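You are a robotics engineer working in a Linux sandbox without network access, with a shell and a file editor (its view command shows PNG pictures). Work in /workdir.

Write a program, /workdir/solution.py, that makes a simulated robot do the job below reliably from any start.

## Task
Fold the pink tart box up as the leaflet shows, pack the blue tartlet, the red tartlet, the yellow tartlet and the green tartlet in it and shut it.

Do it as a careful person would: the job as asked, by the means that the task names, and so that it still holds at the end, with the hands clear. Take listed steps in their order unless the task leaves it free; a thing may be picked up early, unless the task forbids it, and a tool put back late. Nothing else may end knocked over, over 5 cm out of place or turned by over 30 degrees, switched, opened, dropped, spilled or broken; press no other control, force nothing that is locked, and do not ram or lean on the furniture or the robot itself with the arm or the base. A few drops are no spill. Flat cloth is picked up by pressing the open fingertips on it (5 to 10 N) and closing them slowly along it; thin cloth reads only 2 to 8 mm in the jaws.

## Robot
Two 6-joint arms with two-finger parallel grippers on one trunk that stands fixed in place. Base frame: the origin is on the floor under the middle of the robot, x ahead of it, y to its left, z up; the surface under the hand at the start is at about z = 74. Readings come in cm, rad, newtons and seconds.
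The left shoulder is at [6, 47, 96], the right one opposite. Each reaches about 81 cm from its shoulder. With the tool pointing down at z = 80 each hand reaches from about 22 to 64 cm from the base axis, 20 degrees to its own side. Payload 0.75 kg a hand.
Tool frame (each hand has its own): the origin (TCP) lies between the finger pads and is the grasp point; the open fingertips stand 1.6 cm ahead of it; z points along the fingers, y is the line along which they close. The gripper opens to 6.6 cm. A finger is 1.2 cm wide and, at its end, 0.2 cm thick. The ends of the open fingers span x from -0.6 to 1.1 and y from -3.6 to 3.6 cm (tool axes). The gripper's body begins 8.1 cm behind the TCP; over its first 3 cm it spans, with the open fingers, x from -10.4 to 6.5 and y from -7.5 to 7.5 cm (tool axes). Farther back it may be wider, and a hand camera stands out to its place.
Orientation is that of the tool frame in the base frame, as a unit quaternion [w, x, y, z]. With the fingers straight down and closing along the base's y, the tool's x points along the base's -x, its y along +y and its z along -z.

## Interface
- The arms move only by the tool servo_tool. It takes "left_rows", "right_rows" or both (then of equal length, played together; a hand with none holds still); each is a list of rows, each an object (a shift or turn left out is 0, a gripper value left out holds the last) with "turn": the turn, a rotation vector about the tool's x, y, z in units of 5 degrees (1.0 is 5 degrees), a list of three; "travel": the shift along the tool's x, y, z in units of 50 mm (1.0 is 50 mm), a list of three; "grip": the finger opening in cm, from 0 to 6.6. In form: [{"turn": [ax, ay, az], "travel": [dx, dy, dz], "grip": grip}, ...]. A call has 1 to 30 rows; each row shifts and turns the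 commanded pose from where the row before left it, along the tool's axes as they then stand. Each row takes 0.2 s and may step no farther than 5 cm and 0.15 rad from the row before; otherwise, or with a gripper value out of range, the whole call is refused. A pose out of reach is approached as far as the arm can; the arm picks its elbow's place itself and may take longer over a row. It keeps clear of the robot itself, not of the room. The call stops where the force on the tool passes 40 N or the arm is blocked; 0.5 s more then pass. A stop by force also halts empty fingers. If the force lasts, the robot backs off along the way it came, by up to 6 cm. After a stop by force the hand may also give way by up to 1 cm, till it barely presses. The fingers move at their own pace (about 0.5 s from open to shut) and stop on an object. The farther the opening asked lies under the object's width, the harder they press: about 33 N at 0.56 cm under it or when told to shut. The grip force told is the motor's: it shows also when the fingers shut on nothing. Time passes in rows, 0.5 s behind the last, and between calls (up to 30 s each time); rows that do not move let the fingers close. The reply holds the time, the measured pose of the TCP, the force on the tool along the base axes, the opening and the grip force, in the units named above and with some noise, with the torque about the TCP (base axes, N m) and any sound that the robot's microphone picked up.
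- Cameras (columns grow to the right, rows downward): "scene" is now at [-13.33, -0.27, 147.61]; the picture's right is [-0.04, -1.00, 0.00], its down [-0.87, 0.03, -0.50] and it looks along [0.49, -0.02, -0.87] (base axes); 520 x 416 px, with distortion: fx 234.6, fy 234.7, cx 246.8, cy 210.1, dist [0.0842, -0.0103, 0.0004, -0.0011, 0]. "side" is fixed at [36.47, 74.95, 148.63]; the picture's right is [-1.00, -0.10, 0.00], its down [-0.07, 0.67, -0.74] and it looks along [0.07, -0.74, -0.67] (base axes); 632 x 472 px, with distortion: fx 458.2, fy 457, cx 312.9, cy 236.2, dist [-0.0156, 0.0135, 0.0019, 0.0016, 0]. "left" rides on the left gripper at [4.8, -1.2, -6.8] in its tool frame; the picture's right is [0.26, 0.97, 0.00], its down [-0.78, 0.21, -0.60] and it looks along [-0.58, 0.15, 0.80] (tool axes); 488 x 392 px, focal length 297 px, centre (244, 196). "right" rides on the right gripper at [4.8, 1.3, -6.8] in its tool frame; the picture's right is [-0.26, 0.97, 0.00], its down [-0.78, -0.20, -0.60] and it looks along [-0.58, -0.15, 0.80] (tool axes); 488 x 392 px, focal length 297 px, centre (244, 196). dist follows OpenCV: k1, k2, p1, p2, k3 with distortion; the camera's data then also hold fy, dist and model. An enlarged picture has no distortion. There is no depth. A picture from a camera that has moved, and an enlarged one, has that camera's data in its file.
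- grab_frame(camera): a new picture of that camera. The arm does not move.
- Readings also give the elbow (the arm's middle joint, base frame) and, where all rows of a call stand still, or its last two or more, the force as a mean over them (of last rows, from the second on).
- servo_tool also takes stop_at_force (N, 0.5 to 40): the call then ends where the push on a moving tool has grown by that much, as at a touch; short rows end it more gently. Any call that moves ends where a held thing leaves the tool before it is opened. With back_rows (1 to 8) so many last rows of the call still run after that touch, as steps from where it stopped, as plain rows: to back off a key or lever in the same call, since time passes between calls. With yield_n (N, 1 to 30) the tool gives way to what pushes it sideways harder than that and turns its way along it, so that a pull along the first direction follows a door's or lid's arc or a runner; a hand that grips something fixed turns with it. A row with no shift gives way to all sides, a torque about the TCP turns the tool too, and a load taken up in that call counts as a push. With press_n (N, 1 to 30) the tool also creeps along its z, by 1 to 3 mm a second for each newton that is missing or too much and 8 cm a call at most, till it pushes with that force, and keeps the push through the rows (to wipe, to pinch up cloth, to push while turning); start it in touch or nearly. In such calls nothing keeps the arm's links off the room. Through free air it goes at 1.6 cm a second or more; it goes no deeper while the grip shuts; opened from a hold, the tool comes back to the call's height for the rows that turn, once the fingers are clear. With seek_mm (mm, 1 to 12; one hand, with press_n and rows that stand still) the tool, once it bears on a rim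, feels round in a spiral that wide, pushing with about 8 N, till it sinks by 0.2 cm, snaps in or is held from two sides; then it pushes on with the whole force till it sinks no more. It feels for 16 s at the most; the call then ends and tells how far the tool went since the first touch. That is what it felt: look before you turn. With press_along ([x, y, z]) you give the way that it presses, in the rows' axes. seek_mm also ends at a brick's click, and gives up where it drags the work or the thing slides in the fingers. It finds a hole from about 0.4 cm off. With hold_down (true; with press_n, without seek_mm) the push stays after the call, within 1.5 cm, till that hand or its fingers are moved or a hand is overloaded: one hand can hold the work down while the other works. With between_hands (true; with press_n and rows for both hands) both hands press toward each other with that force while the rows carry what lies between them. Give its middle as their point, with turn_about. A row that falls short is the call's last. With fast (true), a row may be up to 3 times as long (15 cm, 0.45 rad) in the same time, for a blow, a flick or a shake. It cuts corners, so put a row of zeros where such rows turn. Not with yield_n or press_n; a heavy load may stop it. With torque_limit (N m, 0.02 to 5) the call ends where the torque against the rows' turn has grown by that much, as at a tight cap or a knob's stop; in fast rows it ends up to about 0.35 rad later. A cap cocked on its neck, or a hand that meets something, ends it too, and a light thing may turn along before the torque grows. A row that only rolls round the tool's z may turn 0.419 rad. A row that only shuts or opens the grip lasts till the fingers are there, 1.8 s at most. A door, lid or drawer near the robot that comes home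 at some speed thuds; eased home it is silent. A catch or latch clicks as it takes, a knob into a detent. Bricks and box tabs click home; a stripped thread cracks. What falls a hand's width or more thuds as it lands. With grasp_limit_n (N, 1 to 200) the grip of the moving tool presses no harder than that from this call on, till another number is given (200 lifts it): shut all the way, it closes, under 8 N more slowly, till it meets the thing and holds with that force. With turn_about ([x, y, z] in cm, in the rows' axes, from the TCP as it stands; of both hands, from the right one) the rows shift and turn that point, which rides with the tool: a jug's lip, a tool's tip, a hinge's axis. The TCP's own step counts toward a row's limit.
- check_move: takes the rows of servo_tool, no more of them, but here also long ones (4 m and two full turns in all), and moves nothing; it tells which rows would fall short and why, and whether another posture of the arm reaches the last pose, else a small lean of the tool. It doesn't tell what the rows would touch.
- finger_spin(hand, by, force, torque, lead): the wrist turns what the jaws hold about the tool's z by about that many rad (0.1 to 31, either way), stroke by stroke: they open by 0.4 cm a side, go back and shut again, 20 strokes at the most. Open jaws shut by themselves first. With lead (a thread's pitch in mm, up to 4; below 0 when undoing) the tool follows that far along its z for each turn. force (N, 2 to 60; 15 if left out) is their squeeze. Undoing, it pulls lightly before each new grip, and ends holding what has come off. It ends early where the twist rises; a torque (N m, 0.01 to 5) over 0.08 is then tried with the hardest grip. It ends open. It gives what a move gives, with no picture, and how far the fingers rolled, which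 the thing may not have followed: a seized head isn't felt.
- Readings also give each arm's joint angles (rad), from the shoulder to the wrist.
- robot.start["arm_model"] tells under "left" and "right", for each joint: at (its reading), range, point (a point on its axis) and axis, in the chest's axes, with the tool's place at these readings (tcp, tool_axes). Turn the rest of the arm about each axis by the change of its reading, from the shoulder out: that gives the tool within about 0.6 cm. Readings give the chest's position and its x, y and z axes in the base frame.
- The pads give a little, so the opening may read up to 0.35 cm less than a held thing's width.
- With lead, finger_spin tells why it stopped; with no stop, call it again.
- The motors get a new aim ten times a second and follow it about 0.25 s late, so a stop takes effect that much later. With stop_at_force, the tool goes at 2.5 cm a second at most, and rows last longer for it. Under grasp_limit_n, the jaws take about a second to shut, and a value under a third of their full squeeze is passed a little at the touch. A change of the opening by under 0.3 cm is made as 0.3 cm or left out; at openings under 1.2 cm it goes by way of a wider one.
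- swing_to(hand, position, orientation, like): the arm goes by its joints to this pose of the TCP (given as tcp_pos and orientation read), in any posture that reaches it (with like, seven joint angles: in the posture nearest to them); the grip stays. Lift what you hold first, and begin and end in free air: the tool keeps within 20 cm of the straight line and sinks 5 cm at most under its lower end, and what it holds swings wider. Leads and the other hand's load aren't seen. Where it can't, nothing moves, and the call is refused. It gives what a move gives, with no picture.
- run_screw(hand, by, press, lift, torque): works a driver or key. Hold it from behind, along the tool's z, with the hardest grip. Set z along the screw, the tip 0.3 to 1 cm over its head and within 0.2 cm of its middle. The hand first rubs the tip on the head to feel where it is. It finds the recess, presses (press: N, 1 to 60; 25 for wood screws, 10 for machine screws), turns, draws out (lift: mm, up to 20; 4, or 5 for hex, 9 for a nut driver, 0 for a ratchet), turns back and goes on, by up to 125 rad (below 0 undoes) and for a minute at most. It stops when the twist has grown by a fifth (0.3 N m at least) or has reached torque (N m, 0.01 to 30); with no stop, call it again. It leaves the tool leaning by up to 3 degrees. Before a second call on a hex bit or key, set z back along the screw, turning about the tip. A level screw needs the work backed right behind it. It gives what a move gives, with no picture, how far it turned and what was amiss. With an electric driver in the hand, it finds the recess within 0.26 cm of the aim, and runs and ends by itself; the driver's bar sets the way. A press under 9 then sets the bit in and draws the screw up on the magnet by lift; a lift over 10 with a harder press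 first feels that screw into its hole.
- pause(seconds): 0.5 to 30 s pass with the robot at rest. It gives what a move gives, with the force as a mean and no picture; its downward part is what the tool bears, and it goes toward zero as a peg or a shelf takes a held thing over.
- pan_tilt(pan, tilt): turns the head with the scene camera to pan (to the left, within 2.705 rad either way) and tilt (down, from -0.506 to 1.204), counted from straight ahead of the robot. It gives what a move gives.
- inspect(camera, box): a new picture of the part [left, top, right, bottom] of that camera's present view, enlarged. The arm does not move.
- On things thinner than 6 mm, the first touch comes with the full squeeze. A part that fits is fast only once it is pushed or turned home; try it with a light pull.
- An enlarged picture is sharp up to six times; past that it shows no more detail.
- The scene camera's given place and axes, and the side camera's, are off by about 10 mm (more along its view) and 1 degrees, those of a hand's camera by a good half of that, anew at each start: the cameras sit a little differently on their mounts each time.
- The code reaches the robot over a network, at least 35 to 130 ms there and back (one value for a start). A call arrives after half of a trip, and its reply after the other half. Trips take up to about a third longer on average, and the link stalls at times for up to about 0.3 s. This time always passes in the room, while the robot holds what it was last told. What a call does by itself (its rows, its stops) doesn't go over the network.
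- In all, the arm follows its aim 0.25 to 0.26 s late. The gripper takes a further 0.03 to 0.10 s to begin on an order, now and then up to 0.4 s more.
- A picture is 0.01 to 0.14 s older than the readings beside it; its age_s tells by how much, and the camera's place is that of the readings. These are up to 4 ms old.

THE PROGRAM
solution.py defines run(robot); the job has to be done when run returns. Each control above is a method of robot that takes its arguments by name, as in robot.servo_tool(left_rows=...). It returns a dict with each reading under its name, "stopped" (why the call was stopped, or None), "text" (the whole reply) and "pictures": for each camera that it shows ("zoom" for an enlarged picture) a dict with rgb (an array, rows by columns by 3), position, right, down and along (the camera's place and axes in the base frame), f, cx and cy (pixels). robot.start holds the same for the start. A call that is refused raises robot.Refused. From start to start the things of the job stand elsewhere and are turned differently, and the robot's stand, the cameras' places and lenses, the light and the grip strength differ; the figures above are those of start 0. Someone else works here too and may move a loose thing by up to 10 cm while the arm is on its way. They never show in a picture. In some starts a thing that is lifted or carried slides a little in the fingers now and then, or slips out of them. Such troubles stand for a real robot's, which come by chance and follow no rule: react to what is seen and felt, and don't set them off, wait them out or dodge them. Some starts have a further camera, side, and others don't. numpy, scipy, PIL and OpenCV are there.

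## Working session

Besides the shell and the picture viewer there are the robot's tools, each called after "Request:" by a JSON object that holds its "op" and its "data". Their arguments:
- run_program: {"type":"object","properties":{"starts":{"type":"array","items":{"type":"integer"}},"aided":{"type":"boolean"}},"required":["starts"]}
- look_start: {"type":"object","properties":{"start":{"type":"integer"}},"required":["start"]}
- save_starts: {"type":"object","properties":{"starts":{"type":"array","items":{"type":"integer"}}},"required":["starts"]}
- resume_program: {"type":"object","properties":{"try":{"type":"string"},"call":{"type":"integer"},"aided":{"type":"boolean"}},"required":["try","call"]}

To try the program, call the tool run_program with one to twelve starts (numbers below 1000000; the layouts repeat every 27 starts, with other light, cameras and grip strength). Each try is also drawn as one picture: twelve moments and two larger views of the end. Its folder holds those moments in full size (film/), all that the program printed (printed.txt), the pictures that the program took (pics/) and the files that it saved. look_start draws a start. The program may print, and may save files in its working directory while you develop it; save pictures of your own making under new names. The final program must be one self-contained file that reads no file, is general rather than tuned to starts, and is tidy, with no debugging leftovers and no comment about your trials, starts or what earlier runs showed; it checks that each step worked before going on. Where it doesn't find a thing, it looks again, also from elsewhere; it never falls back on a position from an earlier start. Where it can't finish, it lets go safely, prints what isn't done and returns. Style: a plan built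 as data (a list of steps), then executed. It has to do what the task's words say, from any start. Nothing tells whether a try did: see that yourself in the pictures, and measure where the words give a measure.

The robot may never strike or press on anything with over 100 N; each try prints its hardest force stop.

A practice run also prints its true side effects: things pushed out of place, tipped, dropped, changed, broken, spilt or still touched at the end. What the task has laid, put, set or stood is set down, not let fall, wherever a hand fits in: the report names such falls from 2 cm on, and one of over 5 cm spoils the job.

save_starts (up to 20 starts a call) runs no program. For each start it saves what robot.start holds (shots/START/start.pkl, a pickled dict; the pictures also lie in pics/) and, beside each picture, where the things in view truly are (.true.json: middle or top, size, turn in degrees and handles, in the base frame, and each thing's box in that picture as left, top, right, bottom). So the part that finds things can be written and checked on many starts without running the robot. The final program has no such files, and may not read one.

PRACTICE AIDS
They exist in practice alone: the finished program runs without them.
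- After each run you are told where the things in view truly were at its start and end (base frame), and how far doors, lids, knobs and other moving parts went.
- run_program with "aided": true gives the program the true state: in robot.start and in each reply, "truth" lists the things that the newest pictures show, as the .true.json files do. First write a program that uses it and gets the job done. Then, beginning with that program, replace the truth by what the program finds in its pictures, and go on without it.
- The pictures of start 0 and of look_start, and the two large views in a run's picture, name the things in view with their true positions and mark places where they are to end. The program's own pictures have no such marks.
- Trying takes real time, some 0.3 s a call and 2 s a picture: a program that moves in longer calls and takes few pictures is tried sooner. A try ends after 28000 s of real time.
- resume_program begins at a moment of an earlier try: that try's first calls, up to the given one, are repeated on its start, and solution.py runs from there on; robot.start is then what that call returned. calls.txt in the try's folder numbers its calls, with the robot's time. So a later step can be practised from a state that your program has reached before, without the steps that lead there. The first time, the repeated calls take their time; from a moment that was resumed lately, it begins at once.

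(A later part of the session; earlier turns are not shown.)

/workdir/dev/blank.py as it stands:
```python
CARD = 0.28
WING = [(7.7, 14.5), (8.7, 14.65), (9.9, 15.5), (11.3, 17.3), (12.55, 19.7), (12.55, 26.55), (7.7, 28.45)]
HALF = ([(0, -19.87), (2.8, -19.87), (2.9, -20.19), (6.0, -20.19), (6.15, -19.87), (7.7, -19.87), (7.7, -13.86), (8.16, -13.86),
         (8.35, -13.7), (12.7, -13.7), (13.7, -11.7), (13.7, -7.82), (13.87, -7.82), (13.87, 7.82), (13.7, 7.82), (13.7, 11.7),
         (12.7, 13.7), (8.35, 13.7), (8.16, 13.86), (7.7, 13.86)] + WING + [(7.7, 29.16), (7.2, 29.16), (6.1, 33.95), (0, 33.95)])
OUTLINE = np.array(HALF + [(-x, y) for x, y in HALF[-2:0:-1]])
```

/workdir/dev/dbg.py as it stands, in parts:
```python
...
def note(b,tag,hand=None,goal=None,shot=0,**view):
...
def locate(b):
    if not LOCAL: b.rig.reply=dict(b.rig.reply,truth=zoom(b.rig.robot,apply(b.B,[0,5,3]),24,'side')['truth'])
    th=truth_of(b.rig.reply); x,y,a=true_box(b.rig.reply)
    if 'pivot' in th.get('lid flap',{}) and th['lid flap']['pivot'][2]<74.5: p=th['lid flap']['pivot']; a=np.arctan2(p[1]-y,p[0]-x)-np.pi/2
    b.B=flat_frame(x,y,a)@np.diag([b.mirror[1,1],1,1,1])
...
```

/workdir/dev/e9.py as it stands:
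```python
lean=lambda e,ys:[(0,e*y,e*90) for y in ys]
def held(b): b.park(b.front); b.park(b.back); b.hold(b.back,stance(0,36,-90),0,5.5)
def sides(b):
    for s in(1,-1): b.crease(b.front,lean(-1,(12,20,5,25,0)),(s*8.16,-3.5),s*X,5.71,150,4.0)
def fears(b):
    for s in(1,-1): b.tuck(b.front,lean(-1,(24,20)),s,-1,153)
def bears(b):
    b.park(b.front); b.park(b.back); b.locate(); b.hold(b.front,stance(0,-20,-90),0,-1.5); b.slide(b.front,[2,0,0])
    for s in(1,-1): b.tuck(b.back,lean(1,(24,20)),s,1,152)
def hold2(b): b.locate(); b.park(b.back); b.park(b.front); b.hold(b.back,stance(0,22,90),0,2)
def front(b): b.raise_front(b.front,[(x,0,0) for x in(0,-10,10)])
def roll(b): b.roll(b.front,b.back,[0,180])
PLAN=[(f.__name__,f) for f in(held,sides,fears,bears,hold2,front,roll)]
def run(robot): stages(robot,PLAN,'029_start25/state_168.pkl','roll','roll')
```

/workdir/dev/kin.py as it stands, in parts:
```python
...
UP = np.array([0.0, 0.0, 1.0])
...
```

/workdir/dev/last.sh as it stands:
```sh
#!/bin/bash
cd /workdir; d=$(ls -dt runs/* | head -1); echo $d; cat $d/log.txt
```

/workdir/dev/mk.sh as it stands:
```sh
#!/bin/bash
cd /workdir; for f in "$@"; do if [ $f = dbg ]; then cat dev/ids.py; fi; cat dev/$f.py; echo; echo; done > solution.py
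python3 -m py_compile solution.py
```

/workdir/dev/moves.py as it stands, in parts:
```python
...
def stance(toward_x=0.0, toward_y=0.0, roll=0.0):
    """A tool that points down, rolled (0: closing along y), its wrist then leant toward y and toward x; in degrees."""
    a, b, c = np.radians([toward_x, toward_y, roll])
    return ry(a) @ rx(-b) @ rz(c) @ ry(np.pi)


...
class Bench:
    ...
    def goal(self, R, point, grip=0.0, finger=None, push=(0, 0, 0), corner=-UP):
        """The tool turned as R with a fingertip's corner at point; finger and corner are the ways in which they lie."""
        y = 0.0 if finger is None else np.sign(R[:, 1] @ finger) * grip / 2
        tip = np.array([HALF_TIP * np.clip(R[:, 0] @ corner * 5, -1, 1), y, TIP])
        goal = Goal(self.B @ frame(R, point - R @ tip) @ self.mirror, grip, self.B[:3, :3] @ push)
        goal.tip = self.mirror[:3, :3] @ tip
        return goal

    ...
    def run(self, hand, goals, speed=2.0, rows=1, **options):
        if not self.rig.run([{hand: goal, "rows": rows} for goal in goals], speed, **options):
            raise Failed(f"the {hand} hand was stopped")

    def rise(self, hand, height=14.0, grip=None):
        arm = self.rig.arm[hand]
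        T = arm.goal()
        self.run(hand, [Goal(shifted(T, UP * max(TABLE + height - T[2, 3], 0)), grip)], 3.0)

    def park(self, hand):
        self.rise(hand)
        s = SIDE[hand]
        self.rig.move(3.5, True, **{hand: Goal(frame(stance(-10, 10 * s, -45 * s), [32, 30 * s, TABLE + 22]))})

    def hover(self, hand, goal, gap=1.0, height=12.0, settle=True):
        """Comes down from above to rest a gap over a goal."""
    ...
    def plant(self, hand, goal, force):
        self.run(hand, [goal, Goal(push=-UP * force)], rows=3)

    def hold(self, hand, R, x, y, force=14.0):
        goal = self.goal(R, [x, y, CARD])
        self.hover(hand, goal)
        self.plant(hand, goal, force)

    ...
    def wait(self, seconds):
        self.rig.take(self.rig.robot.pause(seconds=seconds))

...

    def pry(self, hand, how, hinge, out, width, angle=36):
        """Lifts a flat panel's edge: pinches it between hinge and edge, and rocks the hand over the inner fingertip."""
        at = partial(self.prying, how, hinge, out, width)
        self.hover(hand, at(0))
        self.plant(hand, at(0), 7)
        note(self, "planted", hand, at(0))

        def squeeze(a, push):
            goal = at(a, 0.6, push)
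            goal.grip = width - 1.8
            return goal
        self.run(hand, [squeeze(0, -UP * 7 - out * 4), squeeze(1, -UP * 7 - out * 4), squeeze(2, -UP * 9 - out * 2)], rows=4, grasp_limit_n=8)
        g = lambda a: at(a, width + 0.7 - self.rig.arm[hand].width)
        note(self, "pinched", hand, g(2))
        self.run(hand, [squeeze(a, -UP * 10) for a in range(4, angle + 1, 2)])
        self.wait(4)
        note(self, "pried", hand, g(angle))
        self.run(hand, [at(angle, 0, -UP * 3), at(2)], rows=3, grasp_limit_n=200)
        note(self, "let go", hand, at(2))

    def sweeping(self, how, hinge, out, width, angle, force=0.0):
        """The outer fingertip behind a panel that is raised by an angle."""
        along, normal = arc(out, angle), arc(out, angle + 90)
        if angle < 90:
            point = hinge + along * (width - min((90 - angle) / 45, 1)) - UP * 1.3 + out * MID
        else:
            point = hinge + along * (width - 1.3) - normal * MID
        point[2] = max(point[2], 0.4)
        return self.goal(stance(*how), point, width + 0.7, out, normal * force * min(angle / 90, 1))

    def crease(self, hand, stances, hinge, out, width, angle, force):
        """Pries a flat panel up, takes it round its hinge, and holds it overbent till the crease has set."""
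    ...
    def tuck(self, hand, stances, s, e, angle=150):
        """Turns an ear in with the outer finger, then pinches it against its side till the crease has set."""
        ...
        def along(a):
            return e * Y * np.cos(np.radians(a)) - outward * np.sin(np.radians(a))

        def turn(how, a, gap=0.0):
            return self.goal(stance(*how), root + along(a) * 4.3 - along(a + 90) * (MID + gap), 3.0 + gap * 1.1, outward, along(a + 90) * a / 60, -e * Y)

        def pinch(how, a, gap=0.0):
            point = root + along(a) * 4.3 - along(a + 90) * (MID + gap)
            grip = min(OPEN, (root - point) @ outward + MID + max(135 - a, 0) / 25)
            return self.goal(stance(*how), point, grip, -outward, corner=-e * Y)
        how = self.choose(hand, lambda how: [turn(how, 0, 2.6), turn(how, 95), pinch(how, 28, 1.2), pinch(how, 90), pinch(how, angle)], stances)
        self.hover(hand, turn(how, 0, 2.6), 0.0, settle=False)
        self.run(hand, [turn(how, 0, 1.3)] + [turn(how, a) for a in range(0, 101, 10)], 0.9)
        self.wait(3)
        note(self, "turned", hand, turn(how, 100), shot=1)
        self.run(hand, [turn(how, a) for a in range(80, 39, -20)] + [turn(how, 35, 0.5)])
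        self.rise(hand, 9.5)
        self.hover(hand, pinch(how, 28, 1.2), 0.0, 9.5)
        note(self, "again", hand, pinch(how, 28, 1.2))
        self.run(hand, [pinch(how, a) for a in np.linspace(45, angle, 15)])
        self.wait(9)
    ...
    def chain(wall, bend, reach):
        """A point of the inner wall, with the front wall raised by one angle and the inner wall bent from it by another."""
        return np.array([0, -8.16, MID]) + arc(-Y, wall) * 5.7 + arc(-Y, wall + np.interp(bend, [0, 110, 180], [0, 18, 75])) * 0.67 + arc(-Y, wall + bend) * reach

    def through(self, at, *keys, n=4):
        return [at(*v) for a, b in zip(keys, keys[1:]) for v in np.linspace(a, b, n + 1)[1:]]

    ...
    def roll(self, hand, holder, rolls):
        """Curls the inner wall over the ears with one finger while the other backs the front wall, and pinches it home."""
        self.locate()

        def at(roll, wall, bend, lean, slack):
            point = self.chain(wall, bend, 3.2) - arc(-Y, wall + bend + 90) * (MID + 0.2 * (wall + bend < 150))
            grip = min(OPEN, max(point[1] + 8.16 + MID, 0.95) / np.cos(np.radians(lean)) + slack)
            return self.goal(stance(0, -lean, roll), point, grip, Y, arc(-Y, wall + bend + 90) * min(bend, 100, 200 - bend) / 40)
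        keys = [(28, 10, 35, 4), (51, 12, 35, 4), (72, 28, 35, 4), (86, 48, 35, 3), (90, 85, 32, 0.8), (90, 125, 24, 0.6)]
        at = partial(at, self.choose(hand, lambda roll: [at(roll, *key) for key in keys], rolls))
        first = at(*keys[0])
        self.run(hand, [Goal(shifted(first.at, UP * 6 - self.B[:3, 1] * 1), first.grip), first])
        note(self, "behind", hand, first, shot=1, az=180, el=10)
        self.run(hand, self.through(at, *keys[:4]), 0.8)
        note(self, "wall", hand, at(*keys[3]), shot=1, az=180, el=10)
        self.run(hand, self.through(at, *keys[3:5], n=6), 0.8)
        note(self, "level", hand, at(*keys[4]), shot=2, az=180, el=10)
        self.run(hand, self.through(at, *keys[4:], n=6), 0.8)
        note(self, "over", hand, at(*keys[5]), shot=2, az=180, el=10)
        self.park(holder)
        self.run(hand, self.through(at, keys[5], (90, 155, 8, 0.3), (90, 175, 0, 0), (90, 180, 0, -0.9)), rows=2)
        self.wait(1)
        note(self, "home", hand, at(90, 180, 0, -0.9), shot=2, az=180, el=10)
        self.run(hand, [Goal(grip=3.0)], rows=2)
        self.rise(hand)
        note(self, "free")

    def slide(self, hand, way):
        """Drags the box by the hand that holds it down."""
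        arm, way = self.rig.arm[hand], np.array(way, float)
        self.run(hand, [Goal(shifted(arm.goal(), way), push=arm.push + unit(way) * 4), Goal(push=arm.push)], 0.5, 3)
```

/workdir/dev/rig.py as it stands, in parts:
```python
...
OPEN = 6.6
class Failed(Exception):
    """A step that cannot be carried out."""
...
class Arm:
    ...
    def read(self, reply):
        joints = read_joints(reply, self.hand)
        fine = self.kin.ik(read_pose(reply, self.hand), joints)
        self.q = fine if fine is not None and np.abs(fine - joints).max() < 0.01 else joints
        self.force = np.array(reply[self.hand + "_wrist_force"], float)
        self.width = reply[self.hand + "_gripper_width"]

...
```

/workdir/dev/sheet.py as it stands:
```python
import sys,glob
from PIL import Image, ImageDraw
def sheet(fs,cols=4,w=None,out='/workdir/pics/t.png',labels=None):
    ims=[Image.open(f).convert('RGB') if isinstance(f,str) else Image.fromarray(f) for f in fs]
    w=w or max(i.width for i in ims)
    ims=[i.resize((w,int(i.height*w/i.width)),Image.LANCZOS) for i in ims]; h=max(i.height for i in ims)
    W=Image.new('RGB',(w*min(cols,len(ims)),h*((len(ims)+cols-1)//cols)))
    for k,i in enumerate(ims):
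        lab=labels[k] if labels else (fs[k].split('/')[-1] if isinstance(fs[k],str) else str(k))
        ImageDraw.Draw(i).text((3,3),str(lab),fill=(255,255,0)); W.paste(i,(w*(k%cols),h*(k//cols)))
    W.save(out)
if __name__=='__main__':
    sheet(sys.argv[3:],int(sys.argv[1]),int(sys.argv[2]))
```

View /workdir/pics/t.png

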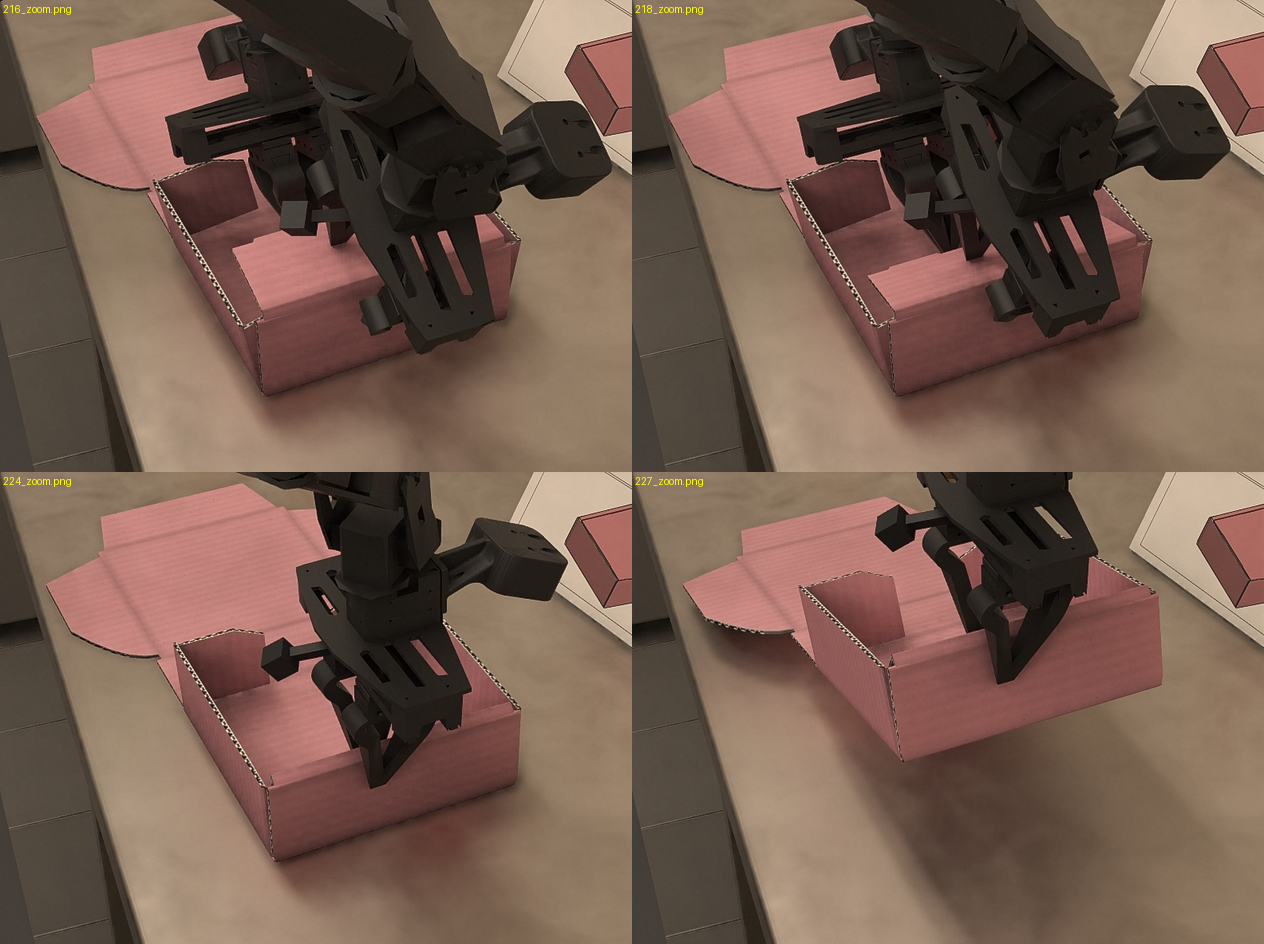

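```bash
cd /workdir; python3 - <<'E'
s=open('dev/moves.py').read()
a=s.index('        self.run(hand, self.through(at, keys[5], (90, 155'); b=s.index('    def slide(self')
s=s[:a]+'''        self.run(hand, self.through(at, keys[5], (90, 150, 8, 0.6), (90, 162, 0, 0.4)), rows=2)
        note(self, "down", hand, at(90, 162, 0, 0.4))
        nip = lambda z, grip, force: self.goal(at.args[0] and stance(0, 0, 180) if at.args[0] else stance(), [0, -7.82, z], grip, push=-UP * force)
        self.run(hand, [nip(2.5, 2.6, 6), nip(1.0, 2.6, 8)], 0.4)
        note(self, "deep", hand, nip(1.0, 2.6, 8))
        self.run(hand, [nip(1.0, 0, 4)], rows=8)
        for _ in range(3):
            note(self, "nip", hand, nip(1.0, 0, 4))
            self.wait(3)
        note(self, "nip", hand, nip(1.0, 0, 4), shot=2, az=180, el=10)
        self.run(hand, [nip(1.0, 0, 18)], rows=5)
        note(self, "push", hand, nip(1.0, 0, 4))
        self.run(hand, [nip(1.0, 0, 0), nip(1.0, 3.0, 0)], rows=4)
        note(self, "open", hand, nip(1.0, 0, 4))

'''+s[b:]
open('dev/moves.py','w').write(s)
E
dev/mk.sh kin blank rig calib moves dbg e9; export FROM=roll BOX="(39,-3,0)" MUTE=choose,planted,pinched,pried,let,behind; python3 dev/sim.py 25 | cut -c1-200 | tail -12
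```

```text
#128 over at 0.0,-4.9,5.15 e 0.0,0.2,0.5 g4.11/1 | iw=101 wt=15 | Lfp-box:6 Lfm-box:9 Rfp-iw:5
#131 down at 0.1,-6.1,3.64 e 0.1,0.3,0.5 g2.40/7 | bw=-3 fw=90 iw=134 ls=89 lid=-1 lf=1 rfe=89 wt=13 box=37.7,-5.7,5 t2 | Lfp-box:3 Lfm-box:6 Rfp-iw:7 fw-lfe:2 iw-lfe:7 Rfm-fw:7 iw-rfe:4
#132 deep at -0.1,-8.2,0.53 e -0.1,-0.4,-0.5 g2.74/6 | bw=-6 iw=137 lfe=90 lid=-3 lf=0 rfe=90 wt=14 box=37.7,-7.0,5 t5 | Rfp-iw:34 Rfm-fw:8 fw-lfe:8 iw-lfe:18 fw-rfe:5 iw-rfe:16 Rfp-box:44
#133 nip at -0.1,-8.3,0.53 e -0.1,-0.5,-0.5 g2.47/33 | fw=91 iw=139 ls=90 wt=16 box=37.8,-6.9,5 t5 | Rfp-box:24 Rfp-iw:23 Rfm-fw:35 fw-lfe:10 iw-lfe:21 fw-rfe:4 iw-rfe:12
#134 nip at -0.0,-8.4,0.46 e -0.0,-0.5,-0.5 g1.35/33 | iw=135 ls=91 lid=-4 rs=91 wt=36 box=37.8,-6.5,5 t6 | Rfp-box:22 Rfp-iw:35 Rfm-fw:35 fw-lfe:77 iw-lfe:66 fw-rfe:86 iw-rfe:74
   #135 pause ['heard: a click']
#135 nip at -0.1,-8.4,0.39 e -0.1,-0.5,-0.6 g0.83/33 | bw=-3 fw=90 iw=91 lfe=89 lid=-1 lf=1 rfe=89 wt=90 box=37.7,-6.2,5 t3 | Rfp-box:16 Rfp-iw:35 Rfm-fw:34 fw-lfe:6 iw-lfe:48 fw-rfe:65 iw-rfe:31
#136 nip at -0.1,-8.4,0.39 e -0.1,-0.5,-0.6 g0.83/33 | iw=90 box=37.7,-6.2,5 t2 | Rfp-box:5 Rfp-iw:34 Rfm-fw:33 fw-lfe:1 iw-lfe:16 fw-rfe:1 iw-rfe:16
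#137 push at -0.1,-8.4,0.29 e -0.1,-0.5,-0.7 g0.84/33 | bw=-1 lid=1 lf=0 box=37.7,-6.2,5 | Rfp-box:8 Rfp-iw:36 Rfm-fw:33 fw-lfe:1 iw-lfe:17 fw-rfe:1 iw-rfe:17
#138 open at -0.2,-8.4,0.31 e -0.2,-0.6,-0.7 g3.00/0 | bw=0 ls=90 lid=0 rfe=90 rs=90 box=37.7,-6.1,5 | Rfp-box:11 Rfp-iw:35 Rfm-fw:33 fw-lfe:1 iw-lfe:17 fw-rfe:1 iw-rfe:17 lfe-wt:1
#138 == roll  |  | 
== sim 25 time 341 calls 14 pics 0 real 5
```

Request:
{"op": "resume_program", "data": {"try": "029_start25", "call": 168, "aided": true}}

```text
start 25: the program ran to its end; ended at 404 s after 19 calls; force stops 0; side effects: tartbox is still touched; tartbox inner is still touched; picture: runs/031_start25/film.png
truly, at the start (base frame, cm): pink tart box middle [37.1, -6.0, 74.1], turned 5.0 degrees; blue tartlet middle [40.7, 36.2, 75.4], turned -72.0 degrees; pink tart box inside top [37.1, -5.8, 74.3], turned 5.0 degrees; red tartlet middle [49.4, 30.6, 75.4], turned 43.0 degrees; yellow tartlet middle [31.8, -40.3, 75.4], turned 9.0 degrees; green tartlet middle [42.1, -41.3, 75.4], turned -137.0 degrees; pink tart box back wall middle [36.1, 5.0, 74.1], turned to -0.0 degrees (shut 90.0, open 0.0); pink tart box lid middle [35.2, 15.5, 74.1], turned to 0.0 degrees (shut 90.0, open 0.0); pink tart box left back ear middle [25.2, 3.8, 74.1], turned to 0.0 degrees (shut 90.0, open 0.0); pink tart box right back ear middle [47.1, 5.7, 74.1], turned to 0.0 degrees (shut 90.0, open 0.0); pink tart box left lid wing middle [25.3, 15.0, 74.1], turned to 0.0 degrees (shut 90.0, open 0.0); pink tart box right lid wing middle [45.1, 16.7, 74.1], turned to 0.0 degrees (shut 90.0, open 0.0); pink tart box left side middle [26.1, -6.9, 74.1], turned to -0.0 degrees (shut 90.0, open 0.0); pink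 tart box left front ear middle [27.1, -17.6, 74.1], turned to -0.0 degrees (shut 90.0, open 0.0); pink tart box front wall middle [38.0, -17.0, 74.1], turned to -0.0 degrees (shut 90.0, open 0.0); pink tart box wall top middle [38.3, -20.1, 74.1], turned to -0.0 degrees (shut 90.0, open 0.0)
truly, at the end (base frame, cm): pink tart box middle [39.4, -6.5, 74.2], turned 6.0 degrees; blue tartlet middle [40.7, 36.2, 75.4], turned -72.0 degrees; pink tart box inside top [39.4, -6.3, 74.3], turned 6.0 degrees; red tartlet middle [49.4, 30.6, 75.4], turned 43.0 degrees; yellow tartlet middle [31.8, -40.3, 75.4], turned 9.0 degrees; green tartlet middle [42.1, -41.3, 75.4], turned -137.0 degrees; pink tart box front wall middle [40.3, -14.6, 77.0], turned to 90.3 degrees (shut 90.0, open 0.0); pink tart box inner wall middle [40.1, -13.3, 77.8], turned to 126.8 degrees (shut 90.0, open 0.0); pink tart box left front ear middle [34.9, -14.8, 77.1], turned to 89.7 degrees (shut 90.0, open 0.0); pink tart box wall top middle [40.2, -14.4, 80.1], turned to 33.5 degrees (shut 90.0, open 0.0); pink tart box right front ear middle [45.5, -13.7, 77.1], turned to 89.7 degrees (shut 90.0, open 0.0); pink tart box left side middle [31.2, -7.4, 77.1], turned to 87.8 degrees (shut 90.0, open 0.0); pink tart box right side middle [47.6, -5.6, 77.0], turned to 87.8 degrees (shut 90.0, open 0.0); pink tart box left back ear middle [33.3, 0.6, 77.2], turned to 92.6 degrees (shut 90.0, open 0.0); pink tart box right back ear middle [43.9, 1.9, 77.2], turned to 89.4 degrees (shut 90.0, open 0.0); pink tart box back wall middle [38.2, 4.5, 74.2], turned to -0.4 degrees (shut 90.0, open 0.0)
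truly, parts that move: pink tart box back wall turns from 90 (shut) to 0 (open) degrees: -0 at the start, -0.4 to 0.1 on the way, -0.4 at the end; pink tart box lid turns from 90 (shut) to 0 (open) degrees: 0 at the start, 0 to 0 on the way, 0 at the end; pink tart box left back ear turns from 90 (shut) to 0 (open) degrees: 0 at the start, 0 to 93.4 on the way, 92.6 at the end; pink tart box right back ear turns from 90 (shut) to 0 (open) degrees: 0 at the start, 0 to 90.2 on the way, 89.4 at the end; pink tart box left lid wing turns from 90 (shut) to 0 (open) degrees: 0 at the start, 0 to 0 on the way, 0 at the end; pink tart box right lid wing turns from 90 (shut) to 0 (open) degrees: 0 at the start, 0 to 0 on the way, 0 at the end; pink tart box left side turns from 90 (shut) to 0 (open) degrees: -0 at the start, -0 to 87.8 on the way, 87.8 at the end; pink tart box left front ear turns from 90 (shut) to 0 (open) degrees: -0 at the start, -0 to 97.2 on the way, 89.7 at the end
```

```bash
cd /workdir; dev/last.sh | cut -c1-200
```

```text
runs/031_start25
#169 choose 0 [ 2.5  3.  10.  16.4  1.9  2.4 28.4]  |  
#170 behind at -0.2,-16.4,4.91 e -0.2,0.1,0.1 g5.15/0 | rfe=93 
#171 wall at -0.4,-6.3,8.80 e -0.4,0.2,-0.2 g5.12/0 | fw=89 iw=42 wt=4 
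#173 level at -0.4,-4.8,6.58 e -0.4,0.0,-0.3 g4.90/0 | fw=91 iw=74 lfe=97 rfe=98 wt=12 
#175 over at -0.2,-4.8,5.54 e -0.2,0.4,0.8 g4.10/2 | iw=92 lfe=96 ls=81 rfe=97 wt=11 
#178 down at 0.3,-6.3,3.64 e 0.3,0.1,0.5 g2.53/18 | fw=90 iw=117 lfe=90 ls=85 rfe=90 rs=85 wt=25 box=39.5,-5.9,7 
#179 deep at -0.3,-8.4,0.13 e -0.3,-0.6,-0.9 g2.66/2 | iw=123 ls=87 rs=87 wt=36 box=39.4,-6.9,6 
#180 nip at -0.3,-8.4,0.06 e -0.3,-0.6,-0.9 g2.40/31 | iw=125 wt=35 
#181 nip at -0.3,-8.4,0.06 e -0.3,-0.6,-0.9 g2.37/31 |  
#182 nip at -0.3,-8.4,0.06 e -0.3,-0.6,-0.9 g2.37/30 | iw=126 wt=34 
#184 nip at -0.3,-8.4,0.06 e -0.3,-0.6,-0.9 g2.34/31 | ls=88 rbe=89 rs=88 box=39.4,-6.8,6 
#185 push at -0.2,-8.4,0.05 e -0.2,-0.6,-1.0 g2.34/30 | iw=127 
#186 open at -0.2,-8.3,0.09 e -0.2,-0.5,-0.9 g2.94/0 | box=39.4,-6.5,6 
#187 == roll  |  
snapshot 187
```

```bash
cd /workdir; python3 - <<'E'
s=open('dev/moves.py').read()
a=s.index('        self.run(hand, self.through(at, keys[5], (90, 150'); b=s.index('    def slide(self')
s=s[:a]+'''        self.run(hand, self.through(at, keys[5], (90, 150, 8, 0.6), (90, 165, 0, 0.3)), rows=2)
        note(self, "down", hand, at(90, 165, 0, 0.3))
        nip = lambda z, grip, force: self.goal(stance(0, 0, at.args[0]), [0, -7.82, z], grip, push=-UP * force)
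        self.run(hand, [nip(2.1, 0, 8)], rows=10)
        for _ in range(3):
            note(self, "nip", hand, nip(2.1, 0, 4))
            self.wait(3)
        note(self, "nip", hand, nip(2.1, 0, 4), shot=2, az=180, el=10)
        self.run(hand, [nip(2.1, 0, 22)], rows=5)
        note(self, "push", hand, nip(2.1, 0, 4))

'''+s[b:]
s=s.replace("self.chain(wall, bend, 3.2)","self.chain(wall, bend, 3.7)")
open('dev/moves.py','w').write(s)
s=open('dev/e9.py').read()
s=s.replace("'029_start25/state_168.pkl','roll','roll'","'016_start25/state_15.pkl','held','roll'").replace("5.71,150,4.0","5.71,158,4.5")
s=s.replace("def held(b): b.park(b.front); b.park(b.back); b.hold(b.back,stance(0,36,-90),0,5.5)","def held(b): b.park(b.front); b.park(b.back); b.locate(); b.hold(b.back,stance(0,36,-90),0,5.5,17)")
open('dev/e9.py','w').write(s)
E
dev/mk.sh kin blank rig calib moves dbg e9; export TO=sides BOX="(39,-3,0)" MUTE=choose,planted,pinched,pried,let,behind; NOEW=1 python3 dev/sim.py 25 | cut -c1-200 | tail -22
```

```text
#7 == held  | box=39.0,-3.0,-0 | Lfp-box:9 Lfm-box:10
#18 up at 9.1,-3.4,4.87 e 0.2,0.1,0.5 g6.45/2 | rs=80 box=38.9,-3.0,-0 | Lfp-box:13 Lfm-box:10 Rfp-table:8 Rfm-rs:11 Rfp-rs:11
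#20 insist 0.42 4.5 at 4.3,-3.3,2.31 e 0.2,0.2,0.4 g6.42/0 | rs=152 | Lfp-box:12 Lfm-box:10 Rfp-rs:7
#22 insist -0.03 6.0 at 4.1,-3.3,1.91 e -0.0,0.2,-0.0 g6.44/1 | rs=158 | Lfp-box:10 Lfm-box:8 Rfp-rs:6
#23 insist -0.10 6.0 at 4.0,-3.3,1.85 e -0.1,0.2,-0.1 g6.44/1 | rs=159 | Lfp-box:10 Lfm-box:9 Rfp-rs:5
#25 insist -0.12 5.6 at 4.0,-3.3,1.83 e -0.1,0.2,-0.1 g6.43/1 |  | Lfp-box:10 Lfm-box:9 Rfp-rs:5
#26 set at 4.0,-3.3,1.83 e -0.1,0.2,-0.1 g6.43/1 |  | Lfp-box:10 Lfm-box:9 Rfp-rs:4
#28 free  | rs=95 | Lfp-box:10 Lfm-box:9 Rfp-rs:4
#37 up at -8.7,-3.2,4.84 e 0.2,0.3,0.5 g6.45/2 | ls=84 box=39.0,-3.0,-0 | Lfp-box:11 Lfm-box:10 Rfm-table:9 Rfp-ls:15 Rfm-ls:18 !Lmount~Rcam:1.1 !Rrail~platform:0.1
#39 insist 0.24 4.5 at -3.9,-3.2,2.27 e 0.2,0.3,0.3 g6.42/0 | ls=155 | Lfp-box:9 Lfm-box:10 Rfm-ls:7 !Lmount~Rcam:0.9
#41 insist 0.01 5.9 at -3.8,-3.3,2.05 e 0.3,0.2,0.1 g6.42/0 | ls=158 | Lfp-box:9 Lfm-box:10 Rfm-ls:6
#42 insist -0.03 5.9 at -3.8,-3.3,2.01 e 0.3,0.2,0.1 g6.42/0 |  | Lfp-box:9 Lfm-box:10 Rfm-ls:5
#43 insist -0.06 5.9 at -3.8,-3.3,1.98 e 0.3,0.2,0.1 g6.42/0 | ls=159 | Lfp-box:9 Lfm-box:10 Rfm-ls:4
#43 set at -3.8,-3.3,1.98 e 0.3,0.2,0.1 g6.42/0 |  | 
#45 free  | ls=92 | Lfp-box:9 Lfm-box:10 Rfm-ls:4 !Lmount~Rcam:1.1
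#45 == sides  |  | 
== sim 25 time 93 calls 45 pics 0 real 14
```

Request:
{"op": "resume_program", "data": {"try": "016_start25", "call": 15, "aided": true}}

```text
start 25: the program ran to its end; ended at 90 s after 36 calls; force stops 0; side effects: tartbox is still touched; picture: runs/032_start25/film.png
truly, at the start (base frame, cm): pink tart box middle [37.1, -6.0, 74.1], turned 5.0 degrees; blue tartlet middle [40.7, 36.2, 75.4], turned -72.0 degrees; pink tart box inside top [37.1, -5.8, 74.3], turned 5.0 degrees; red tartlet middle [49.4, 30.6, 75.4], turned 43.0 degrees; yellow tartlet middle [31.8, -40.3, 75.4], turned 9.0 degrees; green tartlet middle [42.1, -41.3, 75.4], turned -137.0 degrees; pink tart box back wall middle [36.1, 5.0, 74.1], turned to -0.0 degrees (shut 90.0, open 0.0); pink tart box lid middle [35.2, 15.5, 74.1], turned to 0.0 degrees (shut 90.0, open 0.0); pink tart box left back ear middle [25.2, 3.8, 74.1], turned to 0.0 degrees (shut 90.0, open 0.0); pink tart box right back ear middle [47.1, 5.7, 74.1], turned to 0.0 degrees (shut 90.0, open 0.0); pink tart box left lid wing middle [25.3, 15.0, 74.1], turned to 0.0 degrees (shut 90.0, open 0.0); pink tart box right lid wing middle [45.1, 16.7, 74.1], turned to 0.0 degrees (shut 90.0, open 0.0); pink tart box left side middle [26.1, -6.9, 74.1], turned to -0.0 degrees (shut 90.0, open 0.0); pink tart box left front ear middle [27.1, -17.6, 74.1], turned to -0.0 degrees (shut 90.0, open 0.0); pink tart box front wall middle [38.0, -17.0, 74.1], turned to -0.0 degrees (shut 90.0, open 0.0); pink tart box wall top middle [38.3, -20.1, 74.1], turned to -0.0 degrees (shut 90.0, open 0.0)
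truly, at the end (base frame, cm): pink tart box middle [36.4, -6.4, 74.1], turned 1.0 degrees; blue tartlet middle [40.7, 36.2, 75.4], turned -72.0 degrees; pink tart box inside top [36.4, -6.2, 74.3], turned 1.0 degrees; red tartlet middle [49.4, 30.6, 75.4], turned 43.0 degrees; yellow tartlet middle [31.8, -40.3, 75.4], turned 9.0 degrees; green tartlet middle [42.1, -41.3, 75.4], turned -137.0 degrees; pink tart box back wall middle [36.1, 4.6, 74.2], turned to 0.3 degrees (shut 90.0, open 0.0); pink tart box right side middle [44.4, -6.2, 77.0], turned to 94.2 degrees (shut 90.0, open 0.0); pink tart box right back ear middle [45.9, 4.0, 77.1], turned to -38.8 degrees (shut 90.0, open 0.0); pink tart box left back ear middle [25.2, 4.1, 74.2], turned to 0.1 degrees (shut 90.0, open 0.0); pink tart box left side middle [25.4, -6.7, 74.2], turned to 0.1 degrees (shut 90.0, open 0.0); pink tart box right front ear middle [46.4, -16.3, 77.1], turned to -38.8 degrees (shut 90.0, open 0.0); pink tart box lid middle [35.9, 15.1, 74.2], turned to -0.3 degrees (shut 90.0, open 0.0); pink tart box front wall middle [36.7, -17.4, 74.2], turned to 0.1 degrees (shut 90.0, open 0.0); pink tart box left lid wing middle [26.0, 15.2, 74.2], turned to -0.0 degrees (shut 90.0, open 0.0); pink tart box right lid wing middle [45.8, 15.7, 74.2], turned to -0.0 degrees (shut 90.0, open 0.0)
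truly, parts that move: pink tart box back wall turns from 90 (shut) to 0 (open) degrees: -0 at the start, -0 to 0.3 on the way, 0.3 at the end; pink tart box lid turns from 90 (shut) to 0 (open) degrees: 0 at the start, -0.3 to 0 on the way, -0.3 at the end; pink tart box left back ear turns from 90 (shut) to 0 (open) degrees: 0 at the start, 0 to 0.1 on the way, 0.1 at the end; pink tart box right back ear turns from 90 (shut) to 0 (open) degrees: 0 at the start, -70.3 to 0.2 on the way, -38.8 at the end; pink tart box left lid wing turns from 90 (shut) to 0 (open) degrees: 0 at the start, 0 to 0 on the way, -0 at the end; pink tart box right lid wing turns from 90 (shut) to 0 (open) degrees: 0 at the start, 0 to 0 on the way, -0 at the end; pink tart box left side turns from 90 (shut) to 0 (open) degrees: -0 at the start, -0 to 0.1 on the way, 0.1 at the end; pink tart box left front ear turns from 90 (shut) to 0 (open) degrees: -0 at the start, -0 to -0 on the way, -0 at the end
```

```bash
cd /workdir; dev/last.sh | grep -v -e choose -e planted -e again -e behind | cut -c1-160
```

```text
runs/032_start25
#25 == held  | box=37.1,-6.1,5 
snapshot 25
#33 pinched at 8.0,-4.1,-0.08 e -0.1,-0.6,-0.4 g6.08/7 | rs=1 box=36.7,-6.3,3 
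#35 pried at 8.2,-4.1,0.13 e 0.1,-0.6,-0.2 g3.97/0 | rs=4 box=36.6,-6.3,3 
#36 let go at 8.1,-3.5,0.39 e 0.0,0.0,0.1 g6.40/0 |  
#38 up at 8.1,-3.0,4.59 e -0.8,0.5,0.2 g6.46/1 | rs=93 box=36.4,-6.4,1 
#40 insist 0.66 4.5 at 4.0,-3.0,2.67 e -0.1,0.5,0.8 g6.43/1 | rbe=-28 rfe=-28 rs=147 
#42 insist -0.30 7.2 at 3.5,-2.9,1.85 e -0.6,0.6,-0.1 g6.50/3 | rbe=-66 rfe=-66 rs=158 
#44 insist -0.35 6.0 at 3.5,-3.0,1.81 e -0.6,0.5,-0.1 g6.46/3 | rbe=-69 rfe=-69 
#46 insist -0.36 4.5 at 3.5,-2.9,1.79 e -0.6,0.6,-0.1 g6.46/2 | rbe=-70 rfe=-70 
#47 set at 3.5,-2.9,1.79 e -0.6,0.6,-0.1 g6.43/1 |  
#49 free  | rbe=-39 rfe=-39 rs=94 
FAILED sides the right hand has no room
#51 sides  |  
```

```bash
cd /workdir; head -20 runs/026_start25/log.txt | cut -c1-150; grep -n -e planted -e choose runs/032_start25/log.txt; ls runs/032_start25/film runs/032_start25/pics | head -40
```

```text
#26 == held  | box=37.1,-6.1,5 
snapshot 26
#26 choose (0, -12, -90) [ 0.9  1.2 11.7  0.7  1.8  1.9 22.3]  |  
#30 planted at 8.3,-3.4,-0.06 e 0.2,0.1,-0.3 g6.59/0 | box=37.2,-6.1,5 
#31 pinched at 7.9,-3.7,-0.09 e -0.1,-0.2,-0.4 g5.60/6 | rs=1 box=37.0,-6.1,4 
#33 pried at 8.0,-3.8,0.16 e -0.1,-0.3,-0.1 g5.34/8 | rs=35 box=36.9,-6.2,4 
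#34 let go at 8.1,-3.5,0.24 e -0.0,-0.0,-0.0 g6.40/0 | rs=15 
#36 up at 8.2,-3.2,4.10 e -0.7,0.3,-0.3 g6.43/1 | rs=88 box=36.9,-6.3,4 
#38 insist 0.24 4.0 at 4.3,-3.1,2.83 e -0.2,0.4,0.4 g6.46/2 | rbe=-14 rfe=-14 rs=141 
#40 insist 0.13 4.8 at 4.2,-3.1,2.76 e -0.2,0.4,0.3 g6.46/3 | rbe=-16 rfe=-16 rs=142 
#42 insist 0.06 5.3 at 4.1,-3.2,2.71 e -0.3,0.3,0.2 g6.50/3 | rbe=-18 rfe=-18 rs=143 box=36.8,-6.3,3 
#43 insist 0.02 5.3 at 4.1,-3.1,2.68 e -0.3,0.4,0.2 g6.50/3 | rbe=-19 rfe=-20 
#43 set at 4.1,-3.1,2.68 e -0.3,0.4,0.2 g6.50/3 |  
#45 free  | rbe=-6 rfe=-6 rs=85 
#45 choose (0, -12, -90) [ 1.6  2.6 11.9  4.3  1.5  1.9  2. ]  |  
#51 planted at -8.0,-3.5,0.09 e 0.1,0.0,-0.2 g6.40/0 |  
#52 pinched at -7.9,-3.6,0.04 e 0.2,-0.1,-0.2 g6.05/5 | ls=2 box=37.1,-6.2,4 
#54 pried at -8.0,-3.6,0.10 e 0.1,-0.1,-0.2 g5.76/6 | ls=38 
#55 let go at -7.8,-3.6,0.39 e 0.2,-0.1,0.1 g6.43/0 | ls=17 
#57 up at -7.7,-3.5,4.71 e 1.2,-0.0,0.3 g6.46/2 | ls=91 box=37.5,-6.0,6 
3:#26 choose (0, -12, -90) [ 0.9  1.3 11.5  0.3  2.1  1.9 21.2]  |  
4:#32 planted at 8.3,-3.5,-0.05 e 0.2,-0.0,-0.3 g6.59/0 |  
15:#50 choose (0, -25, -90) [ 0.6  3.2  9.4  7.5  2.9  1.7 -1.8]  |  
runs/032_start25/film:
00_25s.png
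01_33s.png
02_39s.png
03_46s.png
04_52s.png
05_59s.png
06_59s.png
07_68s.png
08_74s.png
09_79s.png
10_85s.png
11_90s.png

runs/032_start25/pics:
021_right.json
021_right.png
027_zoom.json
027_zoom.png
033_zoom.json
033_zoom.png
034_zoom.json
034_zoom.png
065_zoom.json
065_zoom.png
066_zoom.json
066_zoom.png
```

```bash
cd /workdir; sed -n 30,42p runs/032_start25/calls.txt | tr '\n' ';'; python3 dev/sheet.py 3 520 runs/032_start25/film/{04_52s,05_59s,07_68s}.png
```

```text
30 49.2 s servo_tool;31 50.0 s servo_tool;32 51.9 s servo_tool;33 54.9 s servo_tool;34 58.9 s servo_tool;35 63.5 s pause;36 67.5 s servo_tool;37 69.0 s servo_tool;38 71.6 s servo_tool;39 74.0 s servo_tool;40 76.2 s pause;41 77.2 s servo_tool;42 79.2 s pause;
```

View /workdir/pics/t.png

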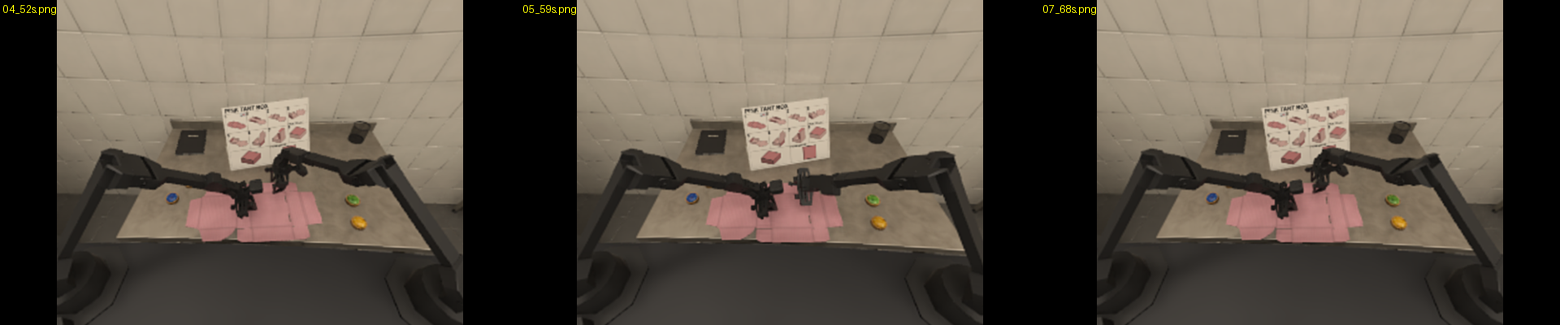

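```bash
cd /workdir; python3 - <<'E'
s=open('dev/moves.py').read()
a=s.index('    def pry(self'); b=s.index('    def sweeping(self')
s=s[:a]+'''    def pry(self, hand, how, hinge, out, width, angle=36):
        """Lifts a flat panel's edge: pinches it between hinge and edge, and rocks the hand over the inner fingertip."""
        at, arm = partial(self.prying, how, hinge, out, width), self.rig.arm[hand]

        def squeeze(a, down, inward=0.0):
            goal = at(a, 0.6, -UP * down - out * inward)
            goal.grip = width - 1.8
            return goal
        for attempt in range(4):
            self.hover(hand, at(0))
            self.plant(hand, at(0), 7)
            note(self, "planted", hand, at(0))
            self.run(hand, [squeeze(0, 7, 3)] + [squeeze(a, 8, 3) for a in np.arange(0.6 - attempt % 2, 5.5, 0.8)], rows=3, grasp_limit_n=8)
            g = lambda a: at(a, width + 0.7 - arm.width)
            note(self, "pinched", hand, g(5))
            if arm.width > width - 1.2:
                self.run(hand, [squeeze(a, 10) for a in range(6, angle + 1, 2)])
                self.wait(3)
                note(self, "pried", hand, g(angle))
            held = arm.width > width - 1.4
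            self.run(hand, [at(angle if held else 5, 0, -UP * 3), at(2)], rows=3, grasp_limit_n=200)
            if held:
                return
            self.rise(hand)
            self.locate()
        raise Failed("a panel's edge could not be lifted")

'''+s[b:]
s=s.replace("[turn(how, 0, 2.6), turn(how, 95),","[turn(how, -45, 1.6), turn(how, 95),")
s=s.replace("self.hover(hand, turn(how, 0, 2.6), 0.0, settle=False)","self.hover(hand, turn(how, -45, 1.6), 0.0, settle=False)")
s=s.replace("[turn(how, 0, 1.3)] + [turn(how, a) for a in range(0, 101, 10)]","[turn(how, -30, 1.0), turn(how, -15, 0.4)] + [turn(how, a) for a in range(0, 101, 10)]")
s=s.replace("3.0 + gap * 1.1, outward, along(a + 90) * a / 60","min(OPEN, 3.0 - min(a, 0) / 12), outward, along(a + 90) * max(a, 0) / 90")
open('dev/moves.py','w').write(s)
s=open('dev/e9.py').read()
s=s.replace("5.71,158,4.5","5.71,155,4.0").replace("0,5.5,17)","0,5.5,17); centre(b,b.back)")
s=s.replace("b.crease(b.front,","centre(b,b.back); b.crease(b.front,").replace("b.tuck(b.front","centre(b,b.back); b.tuck(b.front").replace("; b.slide(b.front,[2,0,0])","").replace("b.tuck(b.back","centre(b,b.front); b.tuck(b.back")
s="def centre(b,hand):\n    b.locate(); d=39.4-b.B[0,3]\n    if abs(d)>.7: b.slide(hand,[d,0,0])\n"+s
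open('dev/e9.py','w').write(s)
E
dev/mk.sh kin blank rig calib moves dbg e9; export TO=fears BOX="(39,-3,0)" MUTE=choose,planted,pinched,pried,let,behind,insist,up,set; NOEW=1 python3 dev/sim.py 25 | cut -c1-200 | tail -22
```

```text
#7 == held  | box=39.0,-3.0,-0 | Lfp-box:9 Lfm-box:10
#28 free  | rs=93 box=38.9,-3.1,-0 | Lfp-box:17 Lfm-box:15 Rfp-table:8 Rfm-rs:11 Rfp-rs:11
#45 free  | ls=90 box=39.0,-3.1,-0 | Lfp-box:15 Lfm-box:14 Rfm-table:9 Rfp-ls:14 Rfm-ls:15 !Lmount~Rcam:0.0 !Rrail~platform:0.1 !Rfm~platform:0.0
#45 == sides  |  | 
#49 turned at 3.9,-7.4,1.74 e 0.0,-0.2,-0.1 g3.00/0 | rfe=99 rs=91 | Lfp-box:9 Lfm-box:11 Rfp-rfe:2
#53 again at 7.4,-12.3,1.80 e 0.0,-0.1,0.0 g5.26/0 | rfe=44 rs=93 | Lfp-box:9 Lfm-box:11 Rfp-rfe:1
#55 nipped at 6.0,-4.5,1.68 e -0.1,-0.4,-0.1 g2.23/0 | rfe=151 rs=92 box=39.0,-3.0,-0 | Lfp-box:9 Lfm-box:11 Rfm-rfe:3
#57 free  | rfe=90 rs=93 | Lfp-box:9 Lfm-box:11 Rfm-rfe:2
#61 turned at -4.0,-7.3,1.70 e -0.1,-0.1,-0.1 g3.00/0 | lfe=101 ls=91 | Lfp-box:9 Lfm-box:11 Rfm-lfe:2
#65 again at -7.3,-12.3,1.80 e 0.0,-0.0,0.0 g5.26/0 | lfe=46 ls=90 | Lfp-box:9 Lfm-box:11 Rfm-lfe:1
#67 nipped at -6.0,-4.7,1.45 e 0.1,-0.7,-0.4 g2.25/1 | lfe=149 ls=95 | Lfp-box:9 Lfm-box:11 Rfp-lfe:3 Rfm-ls:9
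#69 free  | lfe=89 ls=90 | Lfp-box:9 Lfm-box:11 Rfp-lfe:2 Rfm-ls:2
#69 == fears  |  | 
== sim 25 time 157 calls 69 pics 0 real 28
```

Request:
{"op": "resume_program", "data": {"try": "016_start25", "call": 15, "aided": true}}

```text
start 25: the program ran to its end; ended at 42 s after 12 calls; force stops 1, the hardest at 40 N; side effects: tartbox is still touched; picture: runs/033_start25/film.png
truly, at the start (base frame, cm): pink tart box middle [37.1, -6.0, 74.1], turned 5.0 degrees; blue tartlet middle [40.7, 36.2, 75.4], turned -72.0 degrees; pink tart box inside top [37.1, -5.8, 74.3], turned 5.0 degrees; red tartlet middle [49.4, 30.6, 75.4], turned 43.0 degrees; yellow tartlet middle [31.8, -40.3, 75.4], turned 9.0 degrees; green tartlet middle [42.1, -41.3, 75.4], turned -137.0 degrees; pink tart box back wall middle [36.1, 5.0, 74.1], turned to -0.0 degrees (shut 90.0, open 0.0); pink tart box lid middle [35.2, 15.5, 74.1], turned to 0.0 degrees (shut 90.0, open 0.0); pink tart box left back ear middle [25.2, 3.8, 74.1], turned to 0.0 degrees (shut 90.0, open 0.0); pink tart box right back ear middle [47.1, 5.7, 74.1], turned to 0.0 degrees (shut 90.0, open 0.0); pink tart box left lid wing middle [25.3, 15.0, 74.1], turned to 0.0 degrees (shut 90.0, open 0.0); pink tart box right lid wing middle [45.1, 16.7, 74.1], turned to 0.0 degrees (shut 90.0, open 0.0); pink tart box left side middle [26.1, -6.9, 74.1], turned to -0.0 degrees (shut 90.0, open 0.0); pink tart box left front ear middle [27.1, -17.6, 74.1], turned to -0.0 degrees (shut 90.0, open 0.0); pink tart box front wall middle [38.0, -17.0, 74.1], turned to -0.0 degrees (shut 90.0, open 0.0); pink tart box wall top middle [38.3, -20.1, 74.1], turned to -0.0 degrees (shut 90.0,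 open 0.0)
truly, at the end (base frame, cm): pink tart box middle [37.6, -6.1, 74.1], turned 5.0 degrees; blue tartlet middle [40.7, 36.2, 75.4], turned -72.0 degrees; pink tart box inside top [37.6, -5.9, 74.3], turned 5.0 degrees; red tartlet middle [49.4, 30.6, 75.4], turned 43.0 degrees; yellow tartlet middle [31.8, -40.3, 75.4], turned 9.0 degrees; green tartlet middle [42.1, -41.3, 75.4], turned -137.0 degrees; pink tart box back wall middle [36.6, 4.9, 74.2], turned to 0.0 degrees (shut 90.0, open 0.0); pink tart box left back ear middle [25.7, 3.7, 74.2], turned to 0.1 degrees (shut 90.0, open 0.0); pink tart box left side middle [26.6, -7.0, 74.2], turned to 0.3 degrees (shut 90.0, open 0.0); pink tart box right back ear middle [47.6, 5.6, 74.2], turned to 0.3 degrees (shut 90.0, open 0.0); pink tart box right side middle [48.6, -5.1, 74.2], turned to 0.2 degrees (shut 90.0, open 0.0); pink tart box lid middle [35.7, 15.4, 74.2], turned to -0.0 degrees (shut 90.0, open 0.0); pink tart box front wall middle [38.5, -17.1, 74.2], turned to 0.3 degrees (shut 90.0, open 0.0); pink tart box left lid wing middle [25.8, 14.9, 74.2], turned to 0.0 degrees (shut 90.0, open 0.0); pink tart box right lid wing middle [45.6, 16.6, 74.2], turned to 0.0 degrees (shut 90.0, open 0.0); pink tart box left front ear middle [27.6, -17.7, 74.2], turned to 0.2 degrees (shut 90.0, open 0.0)
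truly, parts that move: pink tart box back wall turns from 90 (shut) to 0 (open) degrees: -0 at the start, -0 to 0.1 on the way, 0 at the end; pink tart box lid turns from 90 (shut) to 0 (open) degrees: 0 at the start, -0.1 to 0 on the way, -0 at the end; pink tart box left back ear turns from 90 (shut) to 0 (open) degrees: 0 at the start, 0 to 0.1 on the way, 0.1 at the end; pink tart box right back ear turns from 90 (shut) to 0 (open) degrees: 0 at the start, 0 to 0.3 on the way, 0.3 at the end; pink tart box left lid wing turns from 90 (shut) to 0 (open) degrees: 0 at the start, 0 to 0 on the way, 0 at the end; pink tart box right lid wing turns from 90 (shut) to 0 (open) degrees: 0 at the start, 0 to 0 on the way, 0 at the end; pink tart box left side turns from 90 (shut) to 0 (open) degrees: -0 at the start, -0 to 0.3 on the way, 0.3 at the end; pink tart box left front ear turns from 90 (shut) to 0 (open) degrees: -0 at the start, -0 to 0.2 on the way, 0.2 at the end
```

```bash
cd /workdir; dev/last.sh | grep -v -e choose -e planted -e again -e behind -e insist | cut -c1-160
```

```text
runs/033_start25
   #26 servo_tool ['stopped in row 5 (left hand): the force on the tool passed its limit at 40 N (the readings are from after the stop); the commanded pose is n
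FAILED held the left hand was stopped
#27 held  | box=37.6,-6.1,5 
```

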